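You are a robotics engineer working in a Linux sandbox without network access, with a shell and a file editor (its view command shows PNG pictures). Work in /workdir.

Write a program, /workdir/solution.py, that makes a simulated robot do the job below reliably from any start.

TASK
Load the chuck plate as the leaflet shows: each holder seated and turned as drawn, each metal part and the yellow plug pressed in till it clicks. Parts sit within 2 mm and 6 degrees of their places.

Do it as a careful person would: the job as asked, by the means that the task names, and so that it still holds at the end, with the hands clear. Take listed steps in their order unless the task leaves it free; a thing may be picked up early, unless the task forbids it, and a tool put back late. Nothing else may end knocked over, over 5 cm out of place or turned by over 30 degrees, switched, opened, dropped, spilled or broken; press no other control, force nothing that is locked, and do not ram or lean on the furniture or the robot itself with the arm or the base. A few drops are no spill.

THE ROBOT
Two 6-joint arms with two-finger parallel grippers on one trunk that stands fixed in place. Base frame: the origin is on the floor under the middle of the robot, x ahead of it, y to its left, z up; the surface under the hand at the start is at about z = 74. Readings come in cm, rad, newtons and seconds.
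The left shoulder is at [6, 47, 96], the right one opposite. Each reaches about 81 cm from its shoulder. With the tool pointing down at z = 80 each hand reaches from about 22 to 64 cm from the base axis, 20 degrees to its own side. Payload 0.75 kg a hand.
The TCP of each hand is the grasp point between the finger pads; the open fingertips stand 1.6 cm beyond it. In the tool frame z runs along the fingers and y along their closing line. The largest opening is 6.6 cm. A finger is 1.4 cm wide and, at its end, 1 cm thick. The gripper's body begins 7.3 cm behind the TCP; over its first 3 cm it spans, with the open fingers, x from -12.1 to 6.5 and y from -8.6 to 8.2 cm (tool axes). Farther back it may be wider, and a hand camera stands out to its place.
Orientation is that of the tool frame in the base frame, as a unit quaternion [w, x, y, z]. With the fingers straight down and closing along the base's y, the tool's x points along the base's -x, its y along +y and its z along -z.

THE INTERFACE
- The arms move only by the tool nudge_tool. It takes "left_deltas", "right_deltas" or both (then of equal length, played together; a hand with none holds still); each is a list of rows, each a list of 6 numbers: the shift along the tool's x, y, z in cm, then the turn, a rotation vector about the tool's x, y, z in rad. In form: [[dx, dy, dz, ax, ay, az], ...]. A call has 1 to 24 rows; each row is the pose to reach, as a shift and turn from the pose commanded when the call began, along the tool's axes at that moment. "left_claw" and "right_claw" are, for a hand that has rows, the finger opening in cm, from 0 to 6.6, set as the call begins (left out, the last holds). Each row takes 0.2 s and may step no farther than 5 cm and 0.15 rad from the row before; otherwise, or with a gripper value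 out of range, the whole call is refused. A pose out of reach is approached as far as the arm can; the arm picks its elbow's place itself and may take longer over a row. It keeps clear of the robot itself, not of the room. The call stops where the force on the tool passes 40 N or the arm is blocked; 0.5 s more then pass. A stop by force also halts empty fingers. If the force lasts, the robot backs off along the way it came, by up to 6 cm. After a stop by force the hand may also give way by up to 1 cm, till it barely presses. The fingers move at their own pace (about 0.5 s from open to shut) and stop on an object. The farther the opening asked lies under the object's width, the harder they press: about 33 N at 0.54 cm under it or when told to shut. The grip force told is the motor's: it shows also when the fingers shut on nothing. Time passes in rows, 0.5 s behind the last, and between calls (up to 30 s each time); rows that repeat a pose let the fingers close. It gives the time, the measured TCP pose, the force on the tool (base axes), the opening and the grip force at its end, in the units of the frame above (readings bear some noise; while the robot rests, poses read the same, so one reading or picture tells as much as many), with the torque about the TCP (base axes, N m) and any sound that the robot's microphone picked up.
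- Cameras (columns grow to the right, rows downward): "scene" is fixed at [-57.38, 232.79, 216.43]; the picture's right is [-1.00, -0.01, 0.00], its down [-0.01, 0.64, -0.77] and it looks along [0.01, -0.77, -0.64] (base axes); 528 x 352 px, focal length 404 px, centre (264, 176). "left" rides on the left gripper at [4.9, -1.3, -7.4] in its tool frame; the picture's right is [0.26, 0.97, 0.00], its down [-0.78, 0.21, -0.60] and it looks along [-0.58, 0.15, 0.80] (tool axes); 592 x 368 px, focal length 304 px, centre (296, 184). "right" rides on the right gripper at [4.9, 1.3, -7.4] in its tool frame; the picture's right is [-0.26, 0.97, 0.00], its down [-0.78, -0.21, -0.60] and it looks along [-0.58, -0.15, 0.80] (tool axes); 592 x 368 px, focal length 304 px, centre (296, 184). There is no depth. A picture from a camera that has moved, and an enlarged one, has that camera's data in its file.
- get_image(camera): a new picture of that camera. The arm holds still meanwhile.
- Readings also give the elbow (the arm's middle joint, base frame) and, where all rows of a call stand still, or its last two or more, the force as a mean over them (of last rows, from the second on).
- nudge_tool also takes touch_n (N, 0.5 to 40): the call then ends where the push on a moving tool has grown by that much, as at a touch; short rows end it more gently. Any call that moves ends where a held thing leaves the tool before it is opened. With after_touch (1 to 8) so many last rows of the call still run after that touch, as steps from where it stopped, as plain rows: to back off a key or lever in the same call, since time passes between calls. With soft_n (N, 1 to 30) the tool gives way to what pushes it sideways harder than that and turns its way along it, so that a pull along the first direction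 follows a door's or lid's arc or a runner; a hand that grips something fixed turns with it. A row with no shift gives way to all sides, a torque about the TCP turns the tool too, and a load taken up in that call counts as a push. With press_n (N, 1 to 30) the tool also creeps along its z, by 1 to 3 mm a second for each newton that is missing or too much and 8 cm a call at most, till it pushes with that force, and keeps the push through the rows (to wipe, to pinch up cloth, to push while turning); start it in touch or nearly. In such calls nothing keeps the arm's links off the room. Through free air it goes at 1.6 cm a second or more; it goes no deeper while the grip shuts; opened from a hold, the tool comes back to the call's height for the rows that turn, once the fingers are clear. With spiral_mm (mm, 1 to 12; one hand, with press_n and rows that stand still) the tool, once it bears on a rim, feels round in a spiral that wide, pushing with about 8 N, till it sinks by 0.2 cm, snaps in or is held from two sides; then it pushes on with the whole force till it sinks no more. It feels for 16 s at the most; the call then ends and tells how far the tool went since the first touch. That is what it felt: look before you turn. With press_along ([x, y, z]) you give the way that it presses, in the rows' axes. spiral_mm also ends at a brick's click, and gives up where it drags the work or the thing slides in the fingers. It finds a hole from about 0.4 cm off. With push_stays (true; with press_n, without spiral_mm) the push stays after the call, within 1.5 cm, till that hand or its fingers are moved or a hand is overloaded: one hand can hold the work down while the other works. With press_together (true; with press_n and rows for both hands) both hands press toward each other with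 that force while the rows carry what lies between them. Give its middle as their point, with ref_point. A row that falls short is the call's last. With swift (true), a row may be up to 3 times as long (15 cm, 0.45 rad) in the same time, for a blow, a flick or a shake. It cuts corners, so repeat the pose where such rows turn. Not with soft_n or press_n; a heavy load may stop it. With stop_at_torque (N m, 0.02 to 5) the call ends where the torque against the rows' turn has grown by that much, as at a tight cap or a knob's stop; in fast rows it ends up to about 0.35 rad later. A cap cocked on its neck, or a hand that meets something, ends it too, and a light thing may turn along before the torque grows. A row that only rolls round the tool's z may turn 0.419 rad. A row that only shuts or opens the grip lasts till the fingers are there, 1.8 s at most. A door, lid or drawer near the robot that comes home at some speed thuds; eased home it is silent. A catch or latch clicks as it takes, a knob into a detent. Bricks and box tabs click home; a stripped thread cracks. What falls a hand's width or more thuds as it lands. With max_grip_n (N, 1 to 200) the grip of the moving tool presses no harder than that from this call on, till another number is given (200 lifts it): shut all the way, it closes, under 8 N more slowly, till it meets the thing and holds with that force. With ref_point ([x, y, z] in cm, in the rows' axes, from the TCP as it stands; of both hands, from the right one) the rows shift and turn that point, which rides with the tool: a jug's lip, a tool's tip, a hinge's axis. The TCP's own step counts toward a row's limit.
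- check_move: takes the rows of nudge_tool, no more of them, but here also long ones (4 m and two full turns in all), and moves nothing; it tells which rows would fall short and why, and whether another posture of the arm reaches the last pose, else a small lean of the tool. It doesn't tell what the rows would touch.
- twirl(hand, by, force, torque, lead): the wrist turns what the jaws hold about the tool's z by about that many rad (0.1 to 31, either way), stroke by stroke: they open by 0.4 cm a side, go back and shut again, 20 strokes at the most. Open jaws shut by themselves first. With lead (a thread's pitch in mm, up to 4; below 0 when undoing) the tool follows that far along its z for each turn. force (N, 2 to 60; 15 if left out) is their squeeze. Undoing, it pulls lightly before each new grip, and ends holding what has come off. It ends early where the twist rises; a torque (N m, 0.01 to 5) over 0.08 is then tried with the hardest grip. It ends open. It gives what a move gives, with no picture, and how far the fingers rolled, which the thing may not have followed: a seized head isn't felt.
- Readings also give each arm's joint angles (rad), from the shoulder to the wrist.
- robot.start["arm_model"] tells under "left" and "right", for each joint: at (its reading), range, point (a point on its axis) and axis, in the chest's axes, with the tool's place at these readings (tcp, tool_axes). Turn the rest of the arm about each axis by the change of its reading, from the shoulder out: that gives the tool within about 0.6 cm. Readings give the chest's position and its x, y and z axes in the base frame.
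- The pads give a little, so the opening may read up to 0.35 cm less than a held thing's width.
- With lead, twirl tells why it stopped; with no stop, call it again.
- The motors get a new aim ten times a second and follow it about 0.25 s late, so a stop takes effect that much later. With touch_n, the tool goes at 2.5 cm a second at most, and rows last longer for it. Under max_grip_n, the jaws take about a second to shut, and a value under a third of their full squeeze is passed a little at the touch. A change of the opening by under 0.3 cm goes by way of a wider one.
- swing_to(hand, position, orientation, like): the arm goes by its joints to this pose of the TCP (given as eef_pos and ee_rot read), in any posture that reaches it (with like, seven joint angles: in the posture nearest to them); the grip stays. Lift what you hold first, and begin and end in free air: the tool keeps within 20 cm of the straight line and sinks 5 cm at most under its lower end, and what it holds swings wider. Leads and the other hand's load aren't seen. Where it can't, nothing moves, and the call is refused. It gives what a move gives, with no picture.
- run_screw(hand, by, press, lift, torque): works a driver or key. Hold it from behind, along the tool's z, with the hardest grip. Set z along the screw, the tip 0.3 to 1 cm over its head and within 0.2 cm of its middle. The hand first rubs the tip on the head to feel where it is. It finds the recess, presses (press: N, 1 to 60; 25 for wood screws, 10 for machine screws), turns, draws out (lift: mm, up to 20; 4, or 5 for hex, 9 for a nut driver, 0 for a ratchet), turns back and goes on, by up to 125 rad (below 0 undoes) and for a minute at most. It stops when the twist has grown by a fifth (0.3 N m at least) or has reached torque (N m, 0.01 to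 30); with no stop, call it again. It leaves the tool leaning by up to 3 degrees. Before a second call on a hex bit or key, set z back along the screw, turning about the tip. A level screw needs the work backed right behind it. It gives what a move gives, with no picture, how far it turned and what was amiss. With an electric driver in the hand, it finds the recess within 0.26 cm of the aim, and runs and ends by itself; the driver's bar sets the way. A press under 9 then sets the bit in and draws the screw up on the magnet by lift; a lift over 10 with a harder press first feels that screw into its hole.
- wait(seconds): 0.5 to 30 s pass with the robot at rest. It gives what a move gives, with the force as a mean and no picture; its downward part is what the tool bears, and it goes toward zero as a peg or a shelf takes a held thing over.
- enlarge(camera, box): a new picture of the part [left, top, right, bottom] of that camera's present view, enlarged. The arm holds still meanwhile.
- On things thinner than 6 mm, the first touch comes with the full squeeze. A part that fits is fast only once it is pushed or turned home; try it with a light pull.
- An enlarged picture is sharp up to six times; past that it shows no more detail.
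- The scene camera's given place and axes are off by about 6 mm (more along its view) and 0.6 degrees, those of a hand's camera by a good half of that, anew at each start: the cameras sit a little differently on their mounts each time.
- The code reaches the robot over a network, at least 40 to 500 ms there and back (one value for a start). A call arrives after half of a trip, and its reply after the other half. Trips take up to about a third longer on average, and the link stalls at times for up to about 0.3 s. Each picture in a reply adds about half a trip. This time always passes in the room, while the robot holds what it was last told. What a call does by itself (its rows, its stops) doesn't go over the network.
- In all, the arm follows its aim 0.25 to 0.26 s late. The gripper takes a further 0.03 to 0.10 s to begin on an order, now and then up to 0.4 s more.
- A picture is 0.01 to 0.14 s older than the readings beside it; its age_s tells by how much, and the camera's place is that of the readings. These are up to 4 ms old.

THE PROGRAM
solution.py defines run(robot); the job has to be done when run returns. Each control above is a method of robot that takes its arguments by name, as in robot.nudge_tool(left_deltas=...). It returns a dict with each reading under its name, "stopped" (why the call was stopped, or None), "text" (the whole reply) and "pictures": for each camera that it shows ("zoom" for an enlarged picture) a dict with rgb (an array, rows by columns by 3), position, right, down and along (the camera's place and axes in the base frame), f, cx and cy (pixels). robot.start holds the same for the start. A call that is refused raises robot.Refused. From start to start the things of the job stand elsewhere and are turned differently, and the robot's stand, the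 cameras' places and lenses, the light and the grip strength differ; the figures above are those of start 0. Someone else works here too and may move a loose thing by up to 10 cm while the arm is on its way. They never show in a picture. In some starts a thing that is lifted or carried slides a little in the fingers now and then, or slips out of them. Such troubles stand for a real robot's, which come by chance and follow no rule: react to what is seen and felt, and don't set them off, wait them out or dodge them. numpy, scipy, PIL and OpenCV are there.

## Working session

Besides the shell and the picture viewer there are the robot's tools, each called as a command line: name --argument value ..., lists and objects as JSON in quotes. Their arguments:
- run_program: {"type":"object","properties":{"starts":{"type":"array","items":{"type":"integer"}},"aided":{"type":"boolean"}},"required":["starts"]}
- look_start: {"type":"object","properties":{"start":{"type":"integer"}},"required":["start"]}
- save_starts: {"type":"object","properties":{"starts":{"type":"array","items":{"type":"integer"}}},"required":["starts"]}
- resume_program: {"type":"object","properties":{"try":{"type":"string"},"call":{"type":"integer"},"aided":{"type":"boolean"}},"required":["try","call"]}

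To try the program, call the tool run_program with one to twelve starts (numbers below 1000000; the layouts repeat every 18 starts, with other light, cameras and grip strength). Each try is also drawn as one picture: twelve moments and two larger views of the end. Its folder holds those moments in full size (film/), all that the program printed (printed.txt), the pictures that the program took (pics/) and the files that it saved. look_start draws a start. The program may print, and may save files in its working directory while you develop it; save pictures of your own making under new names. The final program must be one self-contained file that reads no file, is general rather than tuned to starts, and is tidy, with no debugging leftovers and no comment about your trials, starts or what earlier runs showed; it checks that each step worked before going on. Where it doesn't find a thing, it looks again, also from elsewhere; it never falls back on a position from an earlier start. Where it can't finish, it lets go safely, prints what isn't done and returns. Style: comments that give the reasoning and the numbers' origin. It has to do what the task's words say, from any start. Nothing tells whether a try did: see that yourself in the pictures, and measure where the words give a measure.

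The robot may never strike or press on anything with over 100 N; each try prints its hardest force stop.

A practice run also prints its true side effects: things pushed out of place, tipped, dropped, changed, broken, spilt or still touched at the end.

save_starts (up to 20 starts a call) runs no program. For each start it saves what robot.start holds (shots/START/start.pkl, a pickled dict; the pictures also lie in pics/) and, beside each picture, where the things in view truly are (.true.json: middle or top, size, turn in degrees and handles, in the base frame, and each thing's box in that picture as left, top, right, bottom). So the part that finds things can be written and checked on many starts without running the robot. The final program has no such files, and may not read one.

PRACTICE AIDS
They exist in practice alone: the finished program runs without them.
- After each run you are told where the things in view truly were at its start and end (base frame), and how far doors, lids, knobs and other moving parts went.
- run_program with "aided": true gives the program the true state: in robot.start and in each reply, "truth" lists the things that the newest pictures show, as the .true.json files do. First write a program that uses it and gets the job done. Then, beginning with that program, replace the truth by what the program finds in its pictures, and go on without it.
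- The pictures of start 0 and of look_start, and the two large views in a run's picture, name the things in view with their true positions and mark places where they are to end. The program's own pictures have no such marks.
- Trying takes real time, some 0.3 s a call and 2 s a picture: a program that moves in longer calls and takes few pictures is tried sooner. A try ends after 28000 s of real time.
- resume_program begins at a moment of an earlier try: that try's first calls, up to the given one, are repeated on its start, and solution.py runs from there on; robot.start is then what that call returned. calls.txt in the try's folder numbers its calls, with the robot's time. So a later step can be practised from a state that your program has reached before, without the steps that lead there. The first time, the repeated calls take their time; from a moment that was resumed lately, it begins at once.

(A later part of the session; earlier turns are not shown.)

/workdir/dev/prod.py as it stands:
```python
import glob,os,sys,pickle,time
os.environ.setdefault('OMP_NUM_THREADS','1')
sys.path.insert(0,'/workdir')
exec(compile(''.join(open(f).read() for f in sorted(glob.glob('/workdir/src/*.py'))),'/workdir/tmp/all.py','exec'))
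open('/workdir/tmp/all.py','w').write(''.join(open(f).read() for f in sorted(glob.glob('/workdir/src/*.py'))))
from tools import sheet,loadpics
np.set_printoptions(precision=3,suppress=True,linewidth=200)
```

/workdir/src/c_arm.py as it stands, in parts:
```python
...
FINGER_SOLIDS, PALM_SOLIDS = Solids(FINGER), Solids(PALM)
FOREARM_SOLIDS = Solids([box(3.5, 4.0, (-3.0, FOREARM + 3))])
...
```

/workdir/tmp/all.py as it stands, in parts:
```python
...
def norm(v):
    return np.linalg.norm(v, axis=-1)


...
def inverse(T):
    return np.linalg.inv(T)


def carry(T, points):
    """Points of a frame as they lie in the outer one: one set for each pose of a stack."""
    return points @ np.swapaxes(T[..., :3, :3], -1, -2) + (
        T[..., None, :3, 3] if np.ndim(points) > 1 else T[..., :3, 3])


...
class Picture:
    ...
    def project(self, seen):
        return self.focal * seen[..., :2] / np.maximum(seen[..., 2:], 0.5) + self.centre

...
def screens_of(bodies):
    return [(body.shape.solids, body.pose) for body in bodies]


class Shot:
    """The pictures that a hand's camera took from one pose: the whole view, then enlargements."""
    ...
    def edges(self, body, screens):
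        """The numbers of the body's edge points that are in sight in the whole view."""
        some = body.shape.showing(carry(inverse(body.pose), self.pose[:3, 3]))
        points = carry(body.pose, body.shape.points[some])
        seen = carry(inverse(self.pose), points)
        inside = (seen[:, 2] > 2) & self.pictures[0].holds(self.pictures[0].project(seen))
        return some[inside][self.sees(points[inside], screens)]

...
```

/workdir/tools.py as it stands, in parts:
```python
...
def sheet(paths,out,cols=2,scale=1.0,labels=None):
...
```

run_program --starts '[3,4,6,7,8,9,11,12,13,14,15,17]' --aided true

```text
start 3: the program ran to its end; ended at 111 s after 38 calls; force stops 0; side effects: none; picture: runs/010_start3/film.png
truly, at the start (base frame, cm): sprung holder middle [58.5, 22.4, 79.0], turned 178.0 degrees; sprung holder middle [47.4, 6.2, 80.3], turned 166.0 degrees; sprung holder middle [58.9, -13.6, 79.0], turned -51.0 degrees; slit block middle [48.5, -17.4, 80.1], turned -171.0 degrees; brass comb middle [28.9, -35.9, 78.3], turned 105.0 degrees; dovetail punch middle [59.2, -30.2, 77.8], turned 6.0 degrees; blanking plug middle [45.0, -28.6, 77.0], turned 18.0 degrees; chuck plate middle [35.7, -5.0, 77.9], turned -90.0 degrees; chuck kit board middle [42.0, -7.0, 76.9], turned -90.0 degrees; red parts case middle [48.0, -55.5, 74.8], turned 7.0 degrees; blue parts case middle [34.0, -56.0, 74.8], turned -8.0 degrees; brown mailer left inner wall middle [38.1, -67.6, 74.1], turned to 0.0 degrees (shut 90.0, open 0.0); brown mailer left wall top middle [38.1, -70.8, 74.1], turned to 0.0 degrees (shut 90.0, open 0.0); brown mailer left outer wall middle [38.1, -74.0, 74.1], turned to -0.0 degrees (shut 90.0, open 0.0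); brown mailer left back ear middle [46.1, -75.0, 74.1], turned to 0.0 degrees (shut 90.0, open 0.0); chuck plate leaflet middle [76.4, 0.4, 87.3], turned -84.0 degrees
truly, at the end (base frame, cm): sprung holder middle [58.5, 22.4, 79.0], turned 178.0 degrees; sprung holder middle [47.4, 6.2, 80.3], turned 166.0 degrees; sprung holder middle [58.9, -13.6, 79.0], turned -51.0 degrees; slit block middle [48.5, -17.4, 80.1], turned -171.0 degrees; brass comb middle [28.9, -35.9, 78.3], turned 105.0 degrees; dovetail punch middle [59.2, -30.2, 77.8], turned 6.0 degrees; blanking plug middle [45.0, -28.6, 77.0], turned 18.0 degrees; chuck plate middle [35.7, -5.0, 77.9], turned -90.0 degrees; chuck kit board middle [42.0, -7.0, 76.9], turned -90.0 degrees; red parts case middle [48.0, -55.5, 74.8], turned 7.0 degrees; chuck plate leaflet middle [76.4, 0.4, 87.3], turned -84.0 degrees; blue parts case middle [34.0, -56.0, 74.8], turned -8.0 degrees
truly, parts that move: brown mailer left inner wall turns from 90 (shut) to 0 (open) degrees: 0 at the start, 0 to 0 on the way, 0 at the end; brown mailer left wall top turns from 90 (shut) to 0 (open) degrees: 0 at the start, 0 to 0 on the way, 0 at the end; brown mailer left outer wall turns from 90 (shut) to 0 (open) degrees: -0 at the start, -0 to -0 on the way, -0 at the end; brown mailer left back ear turns from 90 (shut) to 0 (open) degrees: 0 at the start, 0 to 0 on the way, 0 at the end; brown mailer left front ear turns from 90 (shut) to 0 (open) degrees: -0 at the start, -0 to -0 on the way, -0 at the end; brown mailer left lid wing turns from 90 (shut) to 0 (open) degrees: 0 at the start, 0 to 0 on the way, 0 at the end; brown mailer back wall turns from 90 (shut) to 0 (open) degrees: -0 at the start, -0 to -0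 on the way, -0 at the end

start 4: the program ran to its end; ended at 153 s after 43 calls; force stops 0; side effects: none; picture: runs/010_start4/film.png
truly, at the start (base frame, cm): sprung holder middle [59.5, 17.4, 79.0], turned 55.0 degrees; sprung holder middle [59.2, 28.5, 79.0], turned -79.0 degrees; sprung holder middle [50.7, 9.0, 80.0], turned -151.0 degrees; slit block middle [40.9, -13.2, 80.1], turned -163.0 degrees; brass comb middle [46.5, -3.7, 78.3], turned -23.0 degrees; dovetail punch middle [61.3, 6.5, 77.8], turned -158.0 degrees; blanking plug middle [55.2, -16.1, 77.0], turned 84.0 degrees; chuck plate middle [35.7, 15.0, 77.9], turned -90.0 degrees; chuck kit board middle [42.0, 13.0, 76.9], turned -90.0 degrees; blue parts case middle [34.0, -36.0, 74.8], turned -8.0 degrees; red parts case middle [48.0, -35.5, 74.8], turned 7.0 degrees
truly, at the end (base frame, cm): sprung holder middle [59.5, 17.4, 79.0], turned 55.0 degrees; sprung holder middle [59.2, 28.5, 79.0], turned -79.0 degrees; sprung holder middle [50.7, 9.0, 80.0], turned -151.0 degrees; brass comb middle [46.5, -3.7, 78.3], turned -23.0 degrees; dovetail punch middle [61.3, 6.5, 77.8], turned -158.0 degrees; blanking plug middle [55.2, -16.1, 77.0], turned 84.0 degrees; chuck plate middle [35.7, 15.0, 77.9], turned -90.0 degrees; chuck kit board middle [42.0, 13.0, 76.9], turned -90.0 degrees; blue parts case middle [34.0, -36.0, 74.8], turned -8.0 degrees
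truly, parts that move: brown mailer left inner wall turns from 90 (shut) to 0 (open) degrees: 0 at the start, 0 to 0 on the way, 0 at the end; brown mailer left wall top turns from 90 (shut) to 0 (open) degrees: 0 at the start, 0 to 0 on the way, 0 at the end; brown mailer left front ear turns from 90 (shut) to 0 (open) degrees: -0 at the start, -0 to -0 on the way, -0 at the end; brown mailer left outer wall turns from 90 (shut) to 0 (open) degrees: -0 at the start, -0 to -0 on the way, -0 at the end; brown mailer left back ear turns from 90 (shut) to 0 (open) degrees: 0 at the start, 0 to 0 on the way, 0 at the end; brown mailer front wall turns from 90 (shut) to 0 (open) degrees: -0 at the start, -0 to -0 on the way, -0 at the end; brown mailer left lid wing turns from 90 (shut) to 0 (open) degrees: 0 at the start, 0 to 0 on the way, 0 at the end

start 6: the program ran to its end; ended at 143 s after 41 calls; force stops 0; side effects: none; picture: runs/010_start6/film.png
truly, at the start (base frame, cm): sprung holder middle [50.6, 7.3, 80.0], turned 180.0 degrees; sprung holder middle [65.7, 32.7, 79.0], turned -89.0 degrees; sprung holder middle [68.2, 12.1, 76.5], turned 151.0 degrees; slit block middle [49.5, -14.9, 80.1], turned 89.0 degrees; brass comb middle [32.7, -18.2, 78.3], turned -118.0 degrees; dovetail punch middle [54.0, -21.6, 78.8], turned -111.0 degrees; chuck plate middle [40.7, 10.0, 77.9], turned -90.0 degrees; chuck kit board middle [47.0, 8.0, 76.9], turned -90.0 degrees; blue parts case middle [39.0, -41.0, 74.8], turned -8.0 degrees
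truly, at the end (base frame, cm): sprung holder middle [50.6, 7.3, 80.0], turned 180.0 degrees; sprung holder middle [65.7, 32.7, 79.0], turned -89.0 degrees; sprung holder middle [68.2, 12.1, 76.5], turned 151.0 degrees; slit block middle [49.5, -14.9, 80.1], turned 89.0 degrees; brass comb middle [32.7, -18.2, 78.3], turned -118.0 degrees; dovetail punch middle [54.0, -21.6, 78.8], turned -111.0 degrees; blanking plug middle [55.4, -15.5, 77.0], turned -23.0 degrees; chuck plate middle [40.7, 10.0, 77.9], turned -90.0 degrees; chuck kit board middle [47.0, 8.0, 76.9], turned -90.0 degrees
truly, parts that move: brown mailer left inner wall turns from 90 (shut) to 0 (open) degrees: 0 at the start, 0 to 0 on the way, 0 at the end; brown mailer left front ear turns from 90 (shut) to 0 (open) degrees: -0 at the start, -0 to -0 on the way, -0 at the end; brown mailer left wall top turns from 90 (shut) to 0 (open) degrees: 0 at the start, 0 to 0 on the way, 0 at the end; brown mailer left outer wall turns from 90 (shut) to 0 (open) degrees: -0 at the start, -0 to -0 on the way, -0 at the end; brown mailer front wall turns from 90 (shut) to 0 (open) degrees: -0 at the start, -0 to -0 on the way, -0 at the end; brown mailer left back ear turns from 90 (shut) to 0 (open) degrees: 0 at the start, 0 to 0 on the way, 0 at the end; brown mailer left lid wing turns from 90 (shut) to 0 (open) degrees: 0 at the start, 0 to 0 on the way, 0 at the end

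start 7: the program ran to its end; ended at 119 s after 37 calls; force stops 0; side effects: none; picture: runs/010_start7/film.png
truly, at the start (base frame, cm): sprung holder middle [49.2, 25.9, 79.0], turned 125.0 degrees; sprung holder middle [60.6, 12.4, 79.0], turned -13.0 degrees; sprung holder middle [59.9, 1.4, 76.8], turned 139.0 degrees; slit block middle [52.6, -19.3, 80.1], turned 32.0 degrees; brass comb middle [43.3, -35.1, 78.3], turned -38.0 degrees; dovetail punch middle [45.3, -3.7, 78.8], turned 162.0 degrees; blanking plug middle [30.2, -36.2, 77.0], turned 143.0 degrees; chuck plate middle [35.7, -5.0, 77.9], turned -90.0 degrees; chuck kit board middle [42.0, -7.0, 76.9], turned -90.0 degrees; red parts case middle [48.0, -55.5, 74.8], turned 7.0 degrees; blue parts case middle [34.0, -56.0, 74.8], turned -8.0 degrees; chuck plate leaflet middle [76.4, -8.3, 87.3], turned -93.0 degrees
truly, at the end (base frame, cm): sprung holder middle [49.2, 25.9, 79.0], turned 125.0 degrees; sprung holder middle [60.6, 12.4, 79.0], turned -13.0 degrees; sprung holder middle [59.9, 1.4, 76.8], turned 139.0 degrees; slit block middle [52.6, -19.3, 80.1], turned 32.0 degrees; brass comb middle [43.3, -35.1, 78.3], turned -38.0 degrees; dovetail punch middle [45.3, -3.7, 78.8], turned 162.0 degrees; blanking plug middle [30.2, -36.2, 77.0], turned 143.0 degrees; chuck plate middle [35.7, -5.0, 77.9], turned -90.0 degrees; chuck kit board middle [42.0, -7.0, 76.9], turned -90.0 degrees
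truly, parts that move: brown mailer left inner wall turns from 90 (shut) to 0 (open) degrees: 0 at the start, 0 to 0 on the way, 0 at the end; brown mailer left outer wall turns from 90 (shut) to 0 (open) degrees: -0 at the start, -0 to -0 on the way, -0 at the end; brown mailer left front ear turns from 90 (shut) to 0 (open) degrees: -0 at the start, -0 to -0 on the way, -0 at the end; brown mailer left back ear turns from 90 (shut) to 0 (open) degrees: 0 at the start, 0 to 0 on the way, 0 at the end; brown mailer left lid wing turns from 90 (shut) to 0 (open) degrees: 0 at the start, 0 to 0 on the way, 0 at the end

start 8: the program ran to its end; ended at 157 s after 43 calls; force stops 0; side effects: none; picture: runs/010_start8/film.png
truly, at the start (base frame, cm): sprung holder middle [55.6, 24.4, 79.0], turned 41.0 degrees; sprung holder middle [45.5, -1.0, 80.0], turned 176.0 degrees; sprung holder middle [58.7, -4.1, 79.0], turned 176.0 degrees; slit block middle [40.1, -40.7, 79.1], turned 151.0 degrees; brass comb middle [46.1, -9.4, 78.3], turned 85.0 degrees; dovetail punch middle [48.1, -35.7, 78.8], turned 23.0 degrees; blanking plug middle [60.7, -21.1, 76.0], turned -101.0 degrees; chuck plate middle [35.7, -5.0, 77.9], turned -90.0 degrees; chuck kit board middle [42.0, -7.0, 76.9], turned -90.0 degrees
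truly, at the end (base frame, cm): sprung holder middle [55.6, 24.4, 79.0], turned 41.0 degrees; sprung holder middle [45.5, -1.0, 80.0], turned 176.0 degrees; sprung holder middle [58.7, -4.1, 79.0], turned 176.0 degrees; slit block middle [40.1, -40.7, 79.1], turned 151.0 degrees; brass comb middle [46.1, -9.4, 78.3], turned 85.0 degrees; dovetail punch middle [48.1, -35.7, 78.8], turned 23.0 degrees; chuck kit board middle [42.0, -7.0, 76.9], turned -90.0 degrees; chuck plate middle [35.7, -5.0, 77.9], turned -90.0 degrees; chuck plate leaflet middle [77.7, -18.4, 87.3], turned -98.0 degrees
truly, parts that move: brown mailer left inner wall turns from 90 (shut) to 0 (open) degrees: 0 at the start, 0 to 0 on the way, 0 at the end; brown mailer left outer wall turns from 90 (shut) to 0 (open) degrees: -0 at the start, -0 to -0 on the way, -0 at the end; brown mailer left wall top turns from 90 (shut) to 0 (open) degrees: 0 at the start, 0 to 0 on the way, 0 at the end; brown mailer left front ear turns from 90 (shut) to 0 (open) degrees: -0 at the start, -0 to -0 on the way, -0 at the end; brown mailer back wall turns from 90 (shut) to 0 (open) degrees: -0 at the start, -0 to -0 on the way, -0 at the end; brown mailer lid turns from 90 (shut) to 0 (open) degrees: -0 at the start, -0 to -0 on the way, -0 at the end

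start 9: the program ran to its end; ended at 144 s after 44 calls; force stops 0; side effects: none; picture: runs/010_start9/film.png
truly, at the start (base frame, cm): sprung holder middle [45.8, 15.2, 80.0], turned 91.0 degrees; sprung holder middle [59.9, 17.0, 79.0], turned -138.0 degrees; sprung holder middle [59.5, 3.2, 79.0], turned 70.0 degrees; slit block middle [66.1, -8.8, 76.4], turned -68.0 degrees; brass comb middle [44.0, -35.9, 75.3], turned 88.0 degrees; dovetail punch middle [48.4, -22.6, 78.8], turned 18.0 degrees; chuck plate middle [35.7, 0.0, 77.9], turned -90.0 degrees; chuck kit board middle [42.0, -2.0, 76.9], turned -90.0 degrees; blue parts case middle [34.0, -51.0, 74.8], turned -8.0 degrees; red parts case middle [48.0, -50.5, 74.8], turned 7.0 degrees
truly, at the end (base frame, cm): sprung holder middle [45.8, 15.2, 80.0], turned 91.0 degrees; sprung holder middle [59.9, 17.0, 79.0], turned -138.0 degrees; sprung holder middle [59.5, 3.2, 79.0], turned 70.0 degrees; slit block middle [66.1, -8.8, 76.4], turned -68.0 degrees; brass comb middle [44.0, -35.9, 75.3], turned 88.0 degrees; dovetail punch middle [48.4, -22.6, 78.8], turned 18.0 degrees; blanking plug middle [31.4, -22.4, 77.0], turned 48.0 degrees; chuck plate middle [35.7, 0.0, 77.9], turned -90.0 degrees; chuck kit board middle [42.0, -2.0, 76.9], turned -90.0 degrees
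truly, parts that move: brown mailer left inner wall turns from 90 (shut) to 0 (open) degrees: 0 at the start, 0 to 0 on the way, 0 at the end; brown mailer left back ear turns from 90 (shut) to 0 (open) degrees: 0 at the start, 0 to 0 on the way, 0 at the end; brown mailer left outer wall turns from 90 (shut) to 0 (open) degrees: -0 at the start, -0 to -0 on the way, -0 at the end; brown mailer left front ear turns from 90 (shut) to 0 (open) degrees: -0 at the start, -0 to -0 on the way, -0 at the end; brown mailer left wall top turns from 90 (shut) to 0 (open) degrees: 0 at the start, 0 to 0 on the way, 0 at the end; brown mailer left lid wing turns from 90 (shut) to 0 (open) degrees: 0 at the start, 0 to 0 on the way, 0 at the end

start 11: the program ran to its end; ended at 108 s after 34 calls; force stops 0; side effects: none; picture: runs/010_start11/film.png
truly, at the start (base frame, cm): sprung holder middle [45.5, -5.5, 77.8], turned 170.0 degrees; sprung holder middle [59.0, -6.8, 79.0], turned 122.0 degrees; sprung holder middle [55.0, 25.0, 79.0], turned 165.0 degrees; slit block middle [45.8, -21.7, 80.1], turned -9.0 degrees; brass comb middle [61.9, -28.2, 75.3], turned -147.0 degrees; dovetail punch middle [44.1, -33.1, 78.8], turned 88.0 degrees; blanking plug middle [49.5, -10.9, 77.0], turned 103.0 degrees; chuck plate middle [35.7, -5.0, 77.9], turned -90.0 degrees; chuck kit board middle [42.0, -7.0, 76.9], turned -90.0 degrees
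truly, at the end (base frame, cm): sprung holder middle [45.5, -5.5, 77.8], turned 170.0 degrees; sprung holder middle [59.0, -6.8, 79.0], turned 122.0 degrees; sprung holder middle [55.0, 25.0, 79.0], turned 165.0 degrees; slit block middle [45.8, -21.7, 80.1], turned -9.0 degrees; brass comb middle [61.9, -28.2, 75.3], turned -147.0 degrees; dovetail punch middle [44.1, -33.1, 78.8], turned 88.0 degrees; blanking plug middle [49.5, -10.9, 77.0], turned 103.0 degrees; chuck kit board middle [42.0, -7.0, 76.9], turned -90.0 degrees; chuck plate middle [35.7, -5.0, 77.9], turned -90.0 degrees; chuck plate leaflet middle [79.4, -3.7, 87.3], turned -92.0 degrees
truly, parts that move: brown mailer left inner wall turns from 90 (shut) to 0 (open) degrees: 0 at the start, 0 to 0 on the way, 0 at the end; brown mailer left outer wall turns from 90 (shut) to 0 (open) degrees: -0 at the start, -0 to -0 on the way, -0 at the end; brown mailer left front ear turns from 90 (shut) to 0 (open) degrees: -0 at the start, -0 to -0 on the way, -0 at the end; brown mailer left wall top turns from 90 (shut) to 0 (open) degrees: 0 at the start, 0 to 0 on the way, 0 at the end

start 12: the program ran to its end; ended at 131 s after 39 calls; force stops 0; side effects: none; picture: runs/010_start12/film.png
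truly, at the start (base frame, cm): sprung holder middle [54.8, 26.4, 79.0], turned 12.0 degrees; sprung holder middle [46.4, 25.0, 79.0], turned 115.0 degrees; sprung holder middle [60.4, 14.0, 79.0], turned 127.0 degrees; slit block middle [43.6, -31.1, 80.1], turned -131.0 degrees; dovetail punch middle [52.8, -26.9, 78.8], turned 79.0 degrees; brown mailer left front ear middle [30.1, -75.0, 74.1], turned to -0.0 degrees (shut 90.0, open 0.0); brown mailer left wall top middle [38.1, -70.8, 74.1], turned to 0.0 degrees (shut 90.0, open 0.0); brown mailer left outer wall middle [38.1, -74.0, 74.1], turned to -0.0 degrees (shut 90.0, open 0.0); brown mailer left inner wall middle [38.1, -67.6, 74.1], turned to 0.0 degrees (shut 90.0, open 0.0); brown mailer front wall middle [30.0, -86.0, 74.1], turned to -0.0 degrees (shut 90.0, open 0.0); brown mailer left back ear middle [46.1, -75.0, 74.1], turned to 0.0 degrees (shut 90.0, open 0.0); blue parts case middle [34.0, -56.0, 74.8], turned -8.0 degrees; brown mailer middle [38.1, -86.0, 74.1], turned -90.0 degrees; brown mailer back wall middle [46.3, -86.0, 74.1], turned to -0.0 degrees (shut 90.0, open 0.0); red parts case middle [48.0, -55.5, 74.8], turned 7.0 degrees; brown mailer left lid wing middle [54.3, -75.9, 74.1], turned to 0.0 degrees (shut 90.0, open 0.0)
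truly, at the end (base frame, cm): sprung holder middle [54.8, 26.4, 79.0], turned 12.0 degrees; sprung holder middle [46.4, 25.0, 79.0], turned 115.0 degrees; sprung holder middle [60.4, 14.0, 79.0], turned 127.0 degrees; slit block middle [43.6, -31.1, 80.1], turned -131.0 degrees; brass comb middle [60.9, -11.5, 75.3], turned -70.0 degrees; dovetail punch middle [52.8, -26.9, 78.8], turned 79.0 degrees; blanking plug middle [34.5, -27.3, 77.0], turned -32.0 degrees; chuck kit board middle [42.0, -7.0, 76.9], turned -90.0 degrees; chuck plate leaflet middle [78.6, 1.3, 87.3], turned -83.0 degrees; chuck plate middle [35.7, -5.0, 77.9], turned -90.0 degrees
truly, parts that move: brown mailer left front ear turns from 90 (shut) to 0 (open) degrees: -0 at the start, -0 to -0 on the way, -0 at the end; brown mailer left wall top turns from 90 (shut) to 0 (open) degrees: 0 at the start, 0 to 0 on the way, 0 at the end; brown mailer left outer wall turns from 90 (shut) to 0 (open) degrees: -0 at the start, -0 to -0 on the way, -0 at the end; brown mailer left inner wall turns from 90 (shut) to 0 (open) degrees: 0 at the start, 0 to 0 on the way, 0 at the end; brown mailer front wall turns from 90 (shut) to 0 (open) degrees: -0 at the start, -0 to -0 on the way, -0 at the end; brown mailer left back ear turns from 90 (shut) to 0 (open) degrees: 0 at the start, 0 to 0 on the way, 0 at the end; brown mailer back wall turns from 90 (shut) to 0 (open) degrees: -0 at the start, -0 to -0 on the way, -0 at the end; brown mailer left lid wing turns from 90 (shut) to 0 (open) degrees: 0 at the start, 0 to 0 on the way, 0 at the end

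start 13: the program ran to its end; ended at 122 s after 34 calls; force stops 0; side effects: none; picture: runs/010_start13/film.png
truly, at the start (base frame, cm): sprung holder middle [49.5, 20.8, 79.0], turned -47.0 degrees; sprung holder middle [44.6, 2.0, 78.9], turned -180.0 degrees; sprung holder middle [59.4, -9.8, 79.0], turned 73.0 degrees; slit block middle [53.5, -25.7, 80.1], turned -157.0 degrees; brass comb middle [38.0, -31.6, 78.3], turned -103.0 degrees; dovetail punch middle [28.0, -40.5, 78.8], turned -149.0 degrees; blanking plug middle [52.9, -41.3, 77.0], turned 10.0 degrees; chuck plate middle [35.7, -10.0, 77.9], turned -90.0 degrees; chuck kit board middle [42.0, -12.0, 76.9], turned -90.0 degrees
truly, at the end (base frame, cm): sprung holder middle [49.5, 20.8, 79.0], turned -47.0 degrees; sprung holder middle [44.6, 2.0, 78.9], turned -180.0 degrees; sprung holder middle [59.4, -9.8, 79.0], turned 73.0 degrees; slit block middle [53.5, -25.7, 80.1], turned -157.0 degrees; brass comb middle [38.0, -31.6, 78.3], turned -103.0 degrees; dovetail punch middle [28.0, -40.5, 78.8], turned -149.0 degrees; blanking plug middle [52.9, -41.3, 77.0], turned 10.0 degrees; chuck plate middle [35.7, -10.0, 77.9], turned -90.0 degrees; chuck kit board middle [42.0, -12.0, 76.9], turned -90.0 degrees
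truly, parts that move: brown mailer left inner wall turns from 90 (shut) to 0 (open) degrees: 0 at the start, 0 to 0 on the way, 0 at the end; brown mailer left wall top turns from 90 (shut) to 0 (open) degrees: 0 at the start, 0 to 0 on the way, 0 at the end; brown mailer left back ear turns from 90 (shut) to 0 (open) degrees: 0 at the start, 0 to 0 on the way, 0 at the end; brown mailer left outer wall turns from 90 (shut) to 0 (open) degrees: -0 at the start, -0 to -0 on the way, -0 at the end; brown mailer left lid wing turns from 90 (shut) to 0 (open) degrees: 0 at the start, 0 to 0 on the way, 0 at the end; brown mailer left front ear turns from 90 (shut) to 0 (open) degrees: -0 at the start, -0 to -0 on the way, -0 at the end

start 14: the program ran to its end; ended at 127 s after 39 calls; force stops 0; side effects: none; picture: runs/010_start14/film.png
truly, at the start (base frame, cm): sprung holder middle [57.9, 24.4, 79.0], turned 81.0 degrees; sprung holder middle [63.0, 7.4, 76.8], turned 96.0 degrees; sprung holder middle [51.4, -9.8, 80.0], turned -75.0 degrees; slit block middle [50.3, -32.9, 80.1], turned -97.0 degrees; brass comb middle [62.1, -12.0, 75.3], turned 26.0 degrees; dovetail punch middle [51.3, -25.5, 78.8], turned -152.0 degrees; blanking plug middle [58.1, -28.9, 76.0], turned -74.0 degrees; chuck plate middle [35.7, -5.0, 77.9], turned -90.0 degrees; chuck kit board middle [42.0, -7.0, 76.9], turned -90.0 degrees; blue parts case middle [34.0, -56.0, 74.8], turned -8.0 degrees
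truly, at the end (base frame, cm): sprung holder middle [57.9, 24.4, 79.0], turned 81.0 degrees; sprung holder middle [63.0, 7.4, 76.8], turned 96.0 degrees; sprung holder middle [51.4, -9.8, 80.0], turned -75.0 degrees; slit block middle [50.3, -32.9, 80.1], turned -97.0 degrees; brass comb middle [62.1, -12.0, 75.3], turned 26.0 degrees; dovetail punch middle [51.3, -25.5, 78.8], turned -152.0 degrees; blanking plug middle [58.1, -28.9, 76.0], turned -74.0 degrees; chuck kit board middle [42.0, -7.0, 76.9], turned -90.0 degrees; chuck plate middle [35.7, -5.0, 77.9], turned -90.0 degrees; chuck plate leaflet middle [78.2, -13.2, 87.3], turned -106.0 degrees; red parts case middle [48.0, -55.5, 74.8], turned 7.0 degrees; blue parts case middle [34.0, -56.0, 74.8], turned -8.0 degrees
truly, parts that move: brown mailer left inner wall turns from 90 (shut) to 0 (open) degrees: 0 at the start, 0 to 0 on the way, 0 at the end; brown mailer left outer wall turns from 90 (shut) to 0 (open) degrees: -0 at the start, -0 to -0 on the way, -0 at the end; brown mailer left front ear turns from 90 (shut) to 0 (open) degrees: -0 at the start, -0 to -0 on the way, -0 at the end; brown mailer left wall top turns from 90 (shut) to 0 (open) degrees: 0 at the start, 0 to 0 on the way, 0 at the end; brown mailer left back ear turns from 90 (shut) to 0 (open) degrees: 0 at the start, 0 to 0 on the way, 0 at the end; brown mailer left lid wing turns from 90 (shut) to 0 (open) degrees: 0 at the start, 0 to 0 on the way, 0 at the end; brown mailer back wall turns from 90 (shut) to 0 (open) degrees: -0 at the start, -0 to -0 on the way, -0 at the end; brown mailer lid turns from 90 (shut) to 0 (open) degrees: -0 at the start, -0 to -0 on the way, -0 at the end

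start 15: the program ran to its end; ended at 112 s after 33 calls; force stops 0; side effects: none; picture: runs/010_start15/film.png
truly, at the start (base frame, cm): sprung holder middle [53.1, 32.1, 79.0], turned 90.0 degrees; sprung holder middle [58.5, -1.7, 79.0], turned 148.0 degrees; sprung holder middle [35.5, -22.9, 80.0], turned -78.0 degrees; slit block middle [32.1, -35.0, 79.1], turned 8.0 degrees; brass comb middle [44.7, -29.3, 78.3], turned -145.0 degrees; dovetail punch middle [46.7, -14.1, 78.8], turned 5.0 degrees; blanking plug middle [44.3, -22.1, 77.0], turned 100.0 degrees; chuck plate middle [35.7, 0.0, 77.9], turned -90.0 degrees; chuck kit board middle [42.0, -2.0, 76.9], turned -90.0 degrees; blue parts case middle [34.0, -51.0, 74.8], turned -8.0 degrees
truly, at the end (base frame, cm): sprung holder middle [53.1, 32.1, 79.0], turned 90.0 degrees; sprung holder middle [58.5, -1.7, 79.0], turned 148.0 degrees; sprung holder middle [35.5, -22.9, 80.0], turned -78.0 degrees; slit block middle [32.1, -35.0, 79.1], turned 8.0 degrees; brass comb middle [44.7, -29.3, 78.3], turned -145.0 degrees; dovetail punch middle [46.7, -14.1, 78.8], turned 5.0 degrees; blanking plug middle [44.3, -22.1, 77.0], turned 100.0 degrees; red parts case middle [48.0, -50.5, 74.8], turned 7.0 degrees; chuck kit board middle [42.0, -2.0, 76.9], turned -90.0 degrees; chuck plate middle [35.7, 0.0, 77.9], turned -90.0 degrees
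truly, parts that move: brown mailer left inner wall turns from 90 (shut) to 0 (open) degrees: 0 at the start, 0 to 0 on the way, 0 at the end; brown mailer left wall top turns from 90 (shut) to 0 (open) degrees: 0 at the start, 0 to 0 on the way, 0 at the end; brown mailer left outer wall turns from 90 (shut) to 0 (open) degrees: -0 at the start, -0 to -0 on the way, -0 at the end; brown mailer left front ear turns from 90 (shut) to 0 (open) degrees: -0 at the start, -0 to -0 on the way, -0 at the end; brown mailer left back ear turns from 90 (shut) to 0 (open) degrees: 0 at the start, 0 to 0 on the way, 0 at the end; brown mailer left lid wing turns from 90 (shut) to 0 (open) degrees: 0 at the start, 0 to 0 on the way, 0 at the end

start 17: the program ran to its end; ended at 118 s after 38 calls; force stops 0; side effects: none; picture: runs/010_start17/film.png
truly, at the start (base frame, cm): sprung holder middle [51.0, 26.9, 79.0], turned 118.0 degrees; sprung holder middle [45.7, 1.2, 77.8], turned -15.0 degrees; sprung holder middle [59.1, 17.2, 79.0], turned -75.0 degrees; slit block middle [56.7, -31.9, 80.1], turned -87.0 degrees; brass comb middle [45.6, -13.4, 78.3], turned -123.0 degrees; dovetail punch middle [28.5, -36.0, 78.8], turned -106.0 degrees; blanking plug middle [56.7, -16.5, 77.0], turned 22.0 degrees; chuck plate middle [35.7, -5.0, 77.9], turned -90.0 degrees; chuck kit board middle [42.0, -7.0, 76.9], turned -90.0 degrees
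truly, at the end (base frame, cm): sprung holder middle [51.0, 26.9, 79.0], turned 118.0 degrees; sprung holder middle [45.7, 1.2, 77.8], turned -15.0 degrees; sprung holder middle [59.1, 17.2, 79.0], turned -75.0 degrees; slit block middle [56.7, -31.9, 80.1], turned -87.0 degrees; brass comb middle [45.6, -13.4, 78.3], turned -123.0 degrees; dovetail punch middle [28.5, -36.0, 78.8], turned -106.0 degrees; blanking plug middle [56.7, -16.5, 77.0], turned 22.0 degrees; blue parts case middle [34.0, -56.0, 74.8], turned -8.0 degrees; chuck plate middle [35.7, -5.0, 77.9], turned -90.0 degrees; red parts case middle [48.0, -55.5, 74.8], turned 7.0 degrees
truly, parts that move: brown mailer left inner wall turns from 90 (shut) to 0 (open) degrees: 0 at the start, 0 to 0 on the way, 0 at the end; brown mailer left outer wall turns from 90 (shut) to 0 (open) degrees: -0 at the start, -0 to -0 on the way, -0 at the end; brown mailer left front ear turns from 90 (shut) to 0 (open) degrees: -0 at the start, -0 to -0 on the way, -0 at the end; brown mailer left wall top turns from 90 (shut) to 0 (open) degrees: 0 at the start, 0 to 0 on the way, 0 at the end
```

```bash
cd /workdir && cat > dev/data.py <<'E'
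# offline access to the survey data
RUNS={0:'006',1:'006',2:'007',5:'008',10:'008',16:'008'}
NAMES={'sprung holder':'holder','slit block':'slit block','brass comb':'comb','dovetail punch':'punch','blanking plug':'plug','chuck plate leaflet':'leaflet'}
def mkshot(d):
    s=Shot.__new__(Shot); s.pictures=[Picture(p) for p in d['pics']]; s.pose=d['pose']; s.covariance=d['cov']; s.maps={}
    s.fingers=[(FINGER_SOLIDS,T) for T in d['fingers']]
    s.others=[(S,T) for S,T in zip((PALM_SOLIDS,FOREARM_SOLIDS,FINGER_SOLIDS,FINGER_SOLIDS),d['others'])]; s.registered=d['reg']
    return s
def truths(lists):
    out=[]; P=None
    for L in lists:
        for t in L or []:
            if t['name']=='chuck plate': P=np.array([*t['centre'][:2],75])
    for L in lists:
        for t in L or []:
            if t['name'] in NAMES and not any(n==NAMES[t['name']] and norm(c-(np.array(t['centre'])-P))<1 for n,c,_,_ in out): out.append((NAMES[t['name']],np.array(t['centre'])-P,t['yaw'],t['tilt']))
    return out,P
def survey_data(k):
    L,X=pickle.load(open(f'/workdir/runs/{RUNS.get(k,"010")}_start{k}/log.pkl','rb'))
    return [mkshot(d) for d in X['shots']],*truths(X['truth']),X
def overlay(shot,bodies,pic=0,scale=1,screens=()):
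    p=shot.pictures[pic]; im=cv2.resize(np.ascontiguousarray((255*(p.rgb[:,:,::-1]/255.)**0.8).astype(np.uint8)),None,fx=scale,fy=scale,interpolation=cv2.INTER_CUBIC)
    for b,c in zip(bodies,itertools.cycle([(0,0,255),(0,255,0),(255,0,255),(255,255,0),(0,255,255),(255,128,0)])):
        some=shot.edges(b,list(screens)+screens_of([o for o in bodies if o is not b]))
        for u,v in (p.project(carry(inverse(shot.pose)@b.pose,b.shape.points[some]))+.5)*scale-.5:
            if 0<=u<im.shape[1]-1 and 0<=v<im.shape[0]-1: im[int(v+.5),int(u+.5)]=c
    return cv2.rotate(im,cv2.ROTATE_180)
E
cat > dev/v1.py <<'E'
exec(open('dev/prod.py').read()); exec(open('dev/data.py').read())
ims=[]
for k in range(18):
    shots,T,P,X=survey_data(k)
    print(k,P[:2],len(T),[int(s.registered) for s in shots],[ (c.round(0),y) for n,c,y,t in T if n=='leaflet'])
    ims.append(overlay(shots[0],[]))
sheet(ims,'tmp/a.png',4,0.66)
E
python dev/v1.py
```

```text
0 [35.7  5. ] 8 [1, 1, 1, 1, 1, 1, 1, 1, 1, 1, 1, 1, 1] [(array([45.,  5., 12.]), -88.0)]
1 [35.7  5. ] 8 [1, 1, 1, 1, 1, 1, 1, 1, 1, 1, 1, 1, 1] [(array([43., -9., 12.]), -94.0)]
2 [35.7  0. ] 8 [1, 1, 1, 1, 1, 1, 1, 1, 1, 1, 1, 1, 1] [(array([44.,  5., 12.]), -92.0)]
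3 [35.7 -5. ] 8 [1, 1, 1, 1, 1, 1, 1, 1, 1, 1, 1, 1, 1] [(array([41.,  5., 12.]), -84.0)]
4 [35.7 15. ] 8 [1, 1, 1, 1, 1, 1, 1, 1, 1, 1, 1, 1, 1] [(array([43., -5., 12.]), -85.0)]
5 [35.7 -5. ] 8 [1, 1, 1, 1, 1, 1, 1, 1, 1, 1, 1, 1, 1] [(array([42., -6., 12.]), -81.0)]
6 [40.7 10. ] 8 [1, 1, 1, 1, 1, 1, 1, 1, 1, 1, 1, 1, 1] [(array([42., -8., 12.]), -93.0)]
7 [35.7 -5. ] 8 [1, 1, 1, 1, 1, 1, 1, 1, 1, 1, 1, 1, 1] [(array([41., -3., 12.]), -93.0)]
8 [35.7 -5. ] 8 [1, 1, 1, 1, 1, 1, 1, 1, 1, 1, 1, 1, 1] [(array([ 42., -13.,  12.]), -98.0)]
9 [35.7  0. ] 8 [1, 1, 1, 1, 1, 1, 1, 1, 1, 1, 1, 1, 1] [(array([45.,  4., 12.]), -80.0)]
10 [ 40.7 -10. ] 8 [1, 1, 1, 1, 1, 1, 1, 1, 1, 1, 1, 1, 1] [(array([42.,  7., 12.]), -83.0)]
11 [35.7 -5. ] 8 [1, 1, 1, 1, 1, 1, 1, 1, 1, 1, 1, 1, 1] [(array([44.,  1., 12.]), -92.0)]
12 [35.7 -5. ] 8 [1, 1, 1, 1, 1, 1, 1, 1, 1, 1, 1, 1, 1] [(array([43.,  6., 12.]), -83.0)]
13 [ 35.7 -10. ] 8 [1, 1, 1, 1, 1, 1, 1, 1, 1, 1, 1, 1, 1] [(array([ 39., -13.,  12.]), -91.0)]
14 [35.7 -5. ] 8 [1, 1, 1, 1, 1, 1, 1, 1, 1, 1, 1, 1, 1] [(array([42., -8., 12.]), -106.0)]
15 [35.7  0. ] 8 [1, 1, 1, 1, 1, 1, 1, 1, 1, 1, 1, 1, 1] [(array([42.,  8., 12.]), -82.0)]
16 [ 35.7 -10. ] 8 [1, 1, 1, 1, 1, 1, 1, 1, 1, 1, 1, 1, 1] [(array([46.,  6., 12.]), -100.0)]
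17 [35.7 -5. ] 8 [1, 1, 1, 1, 1, 1, 1, 1, 1, 1, 1, 1, 1] [(array([40.,  2., 12.]), -87.0)]
```

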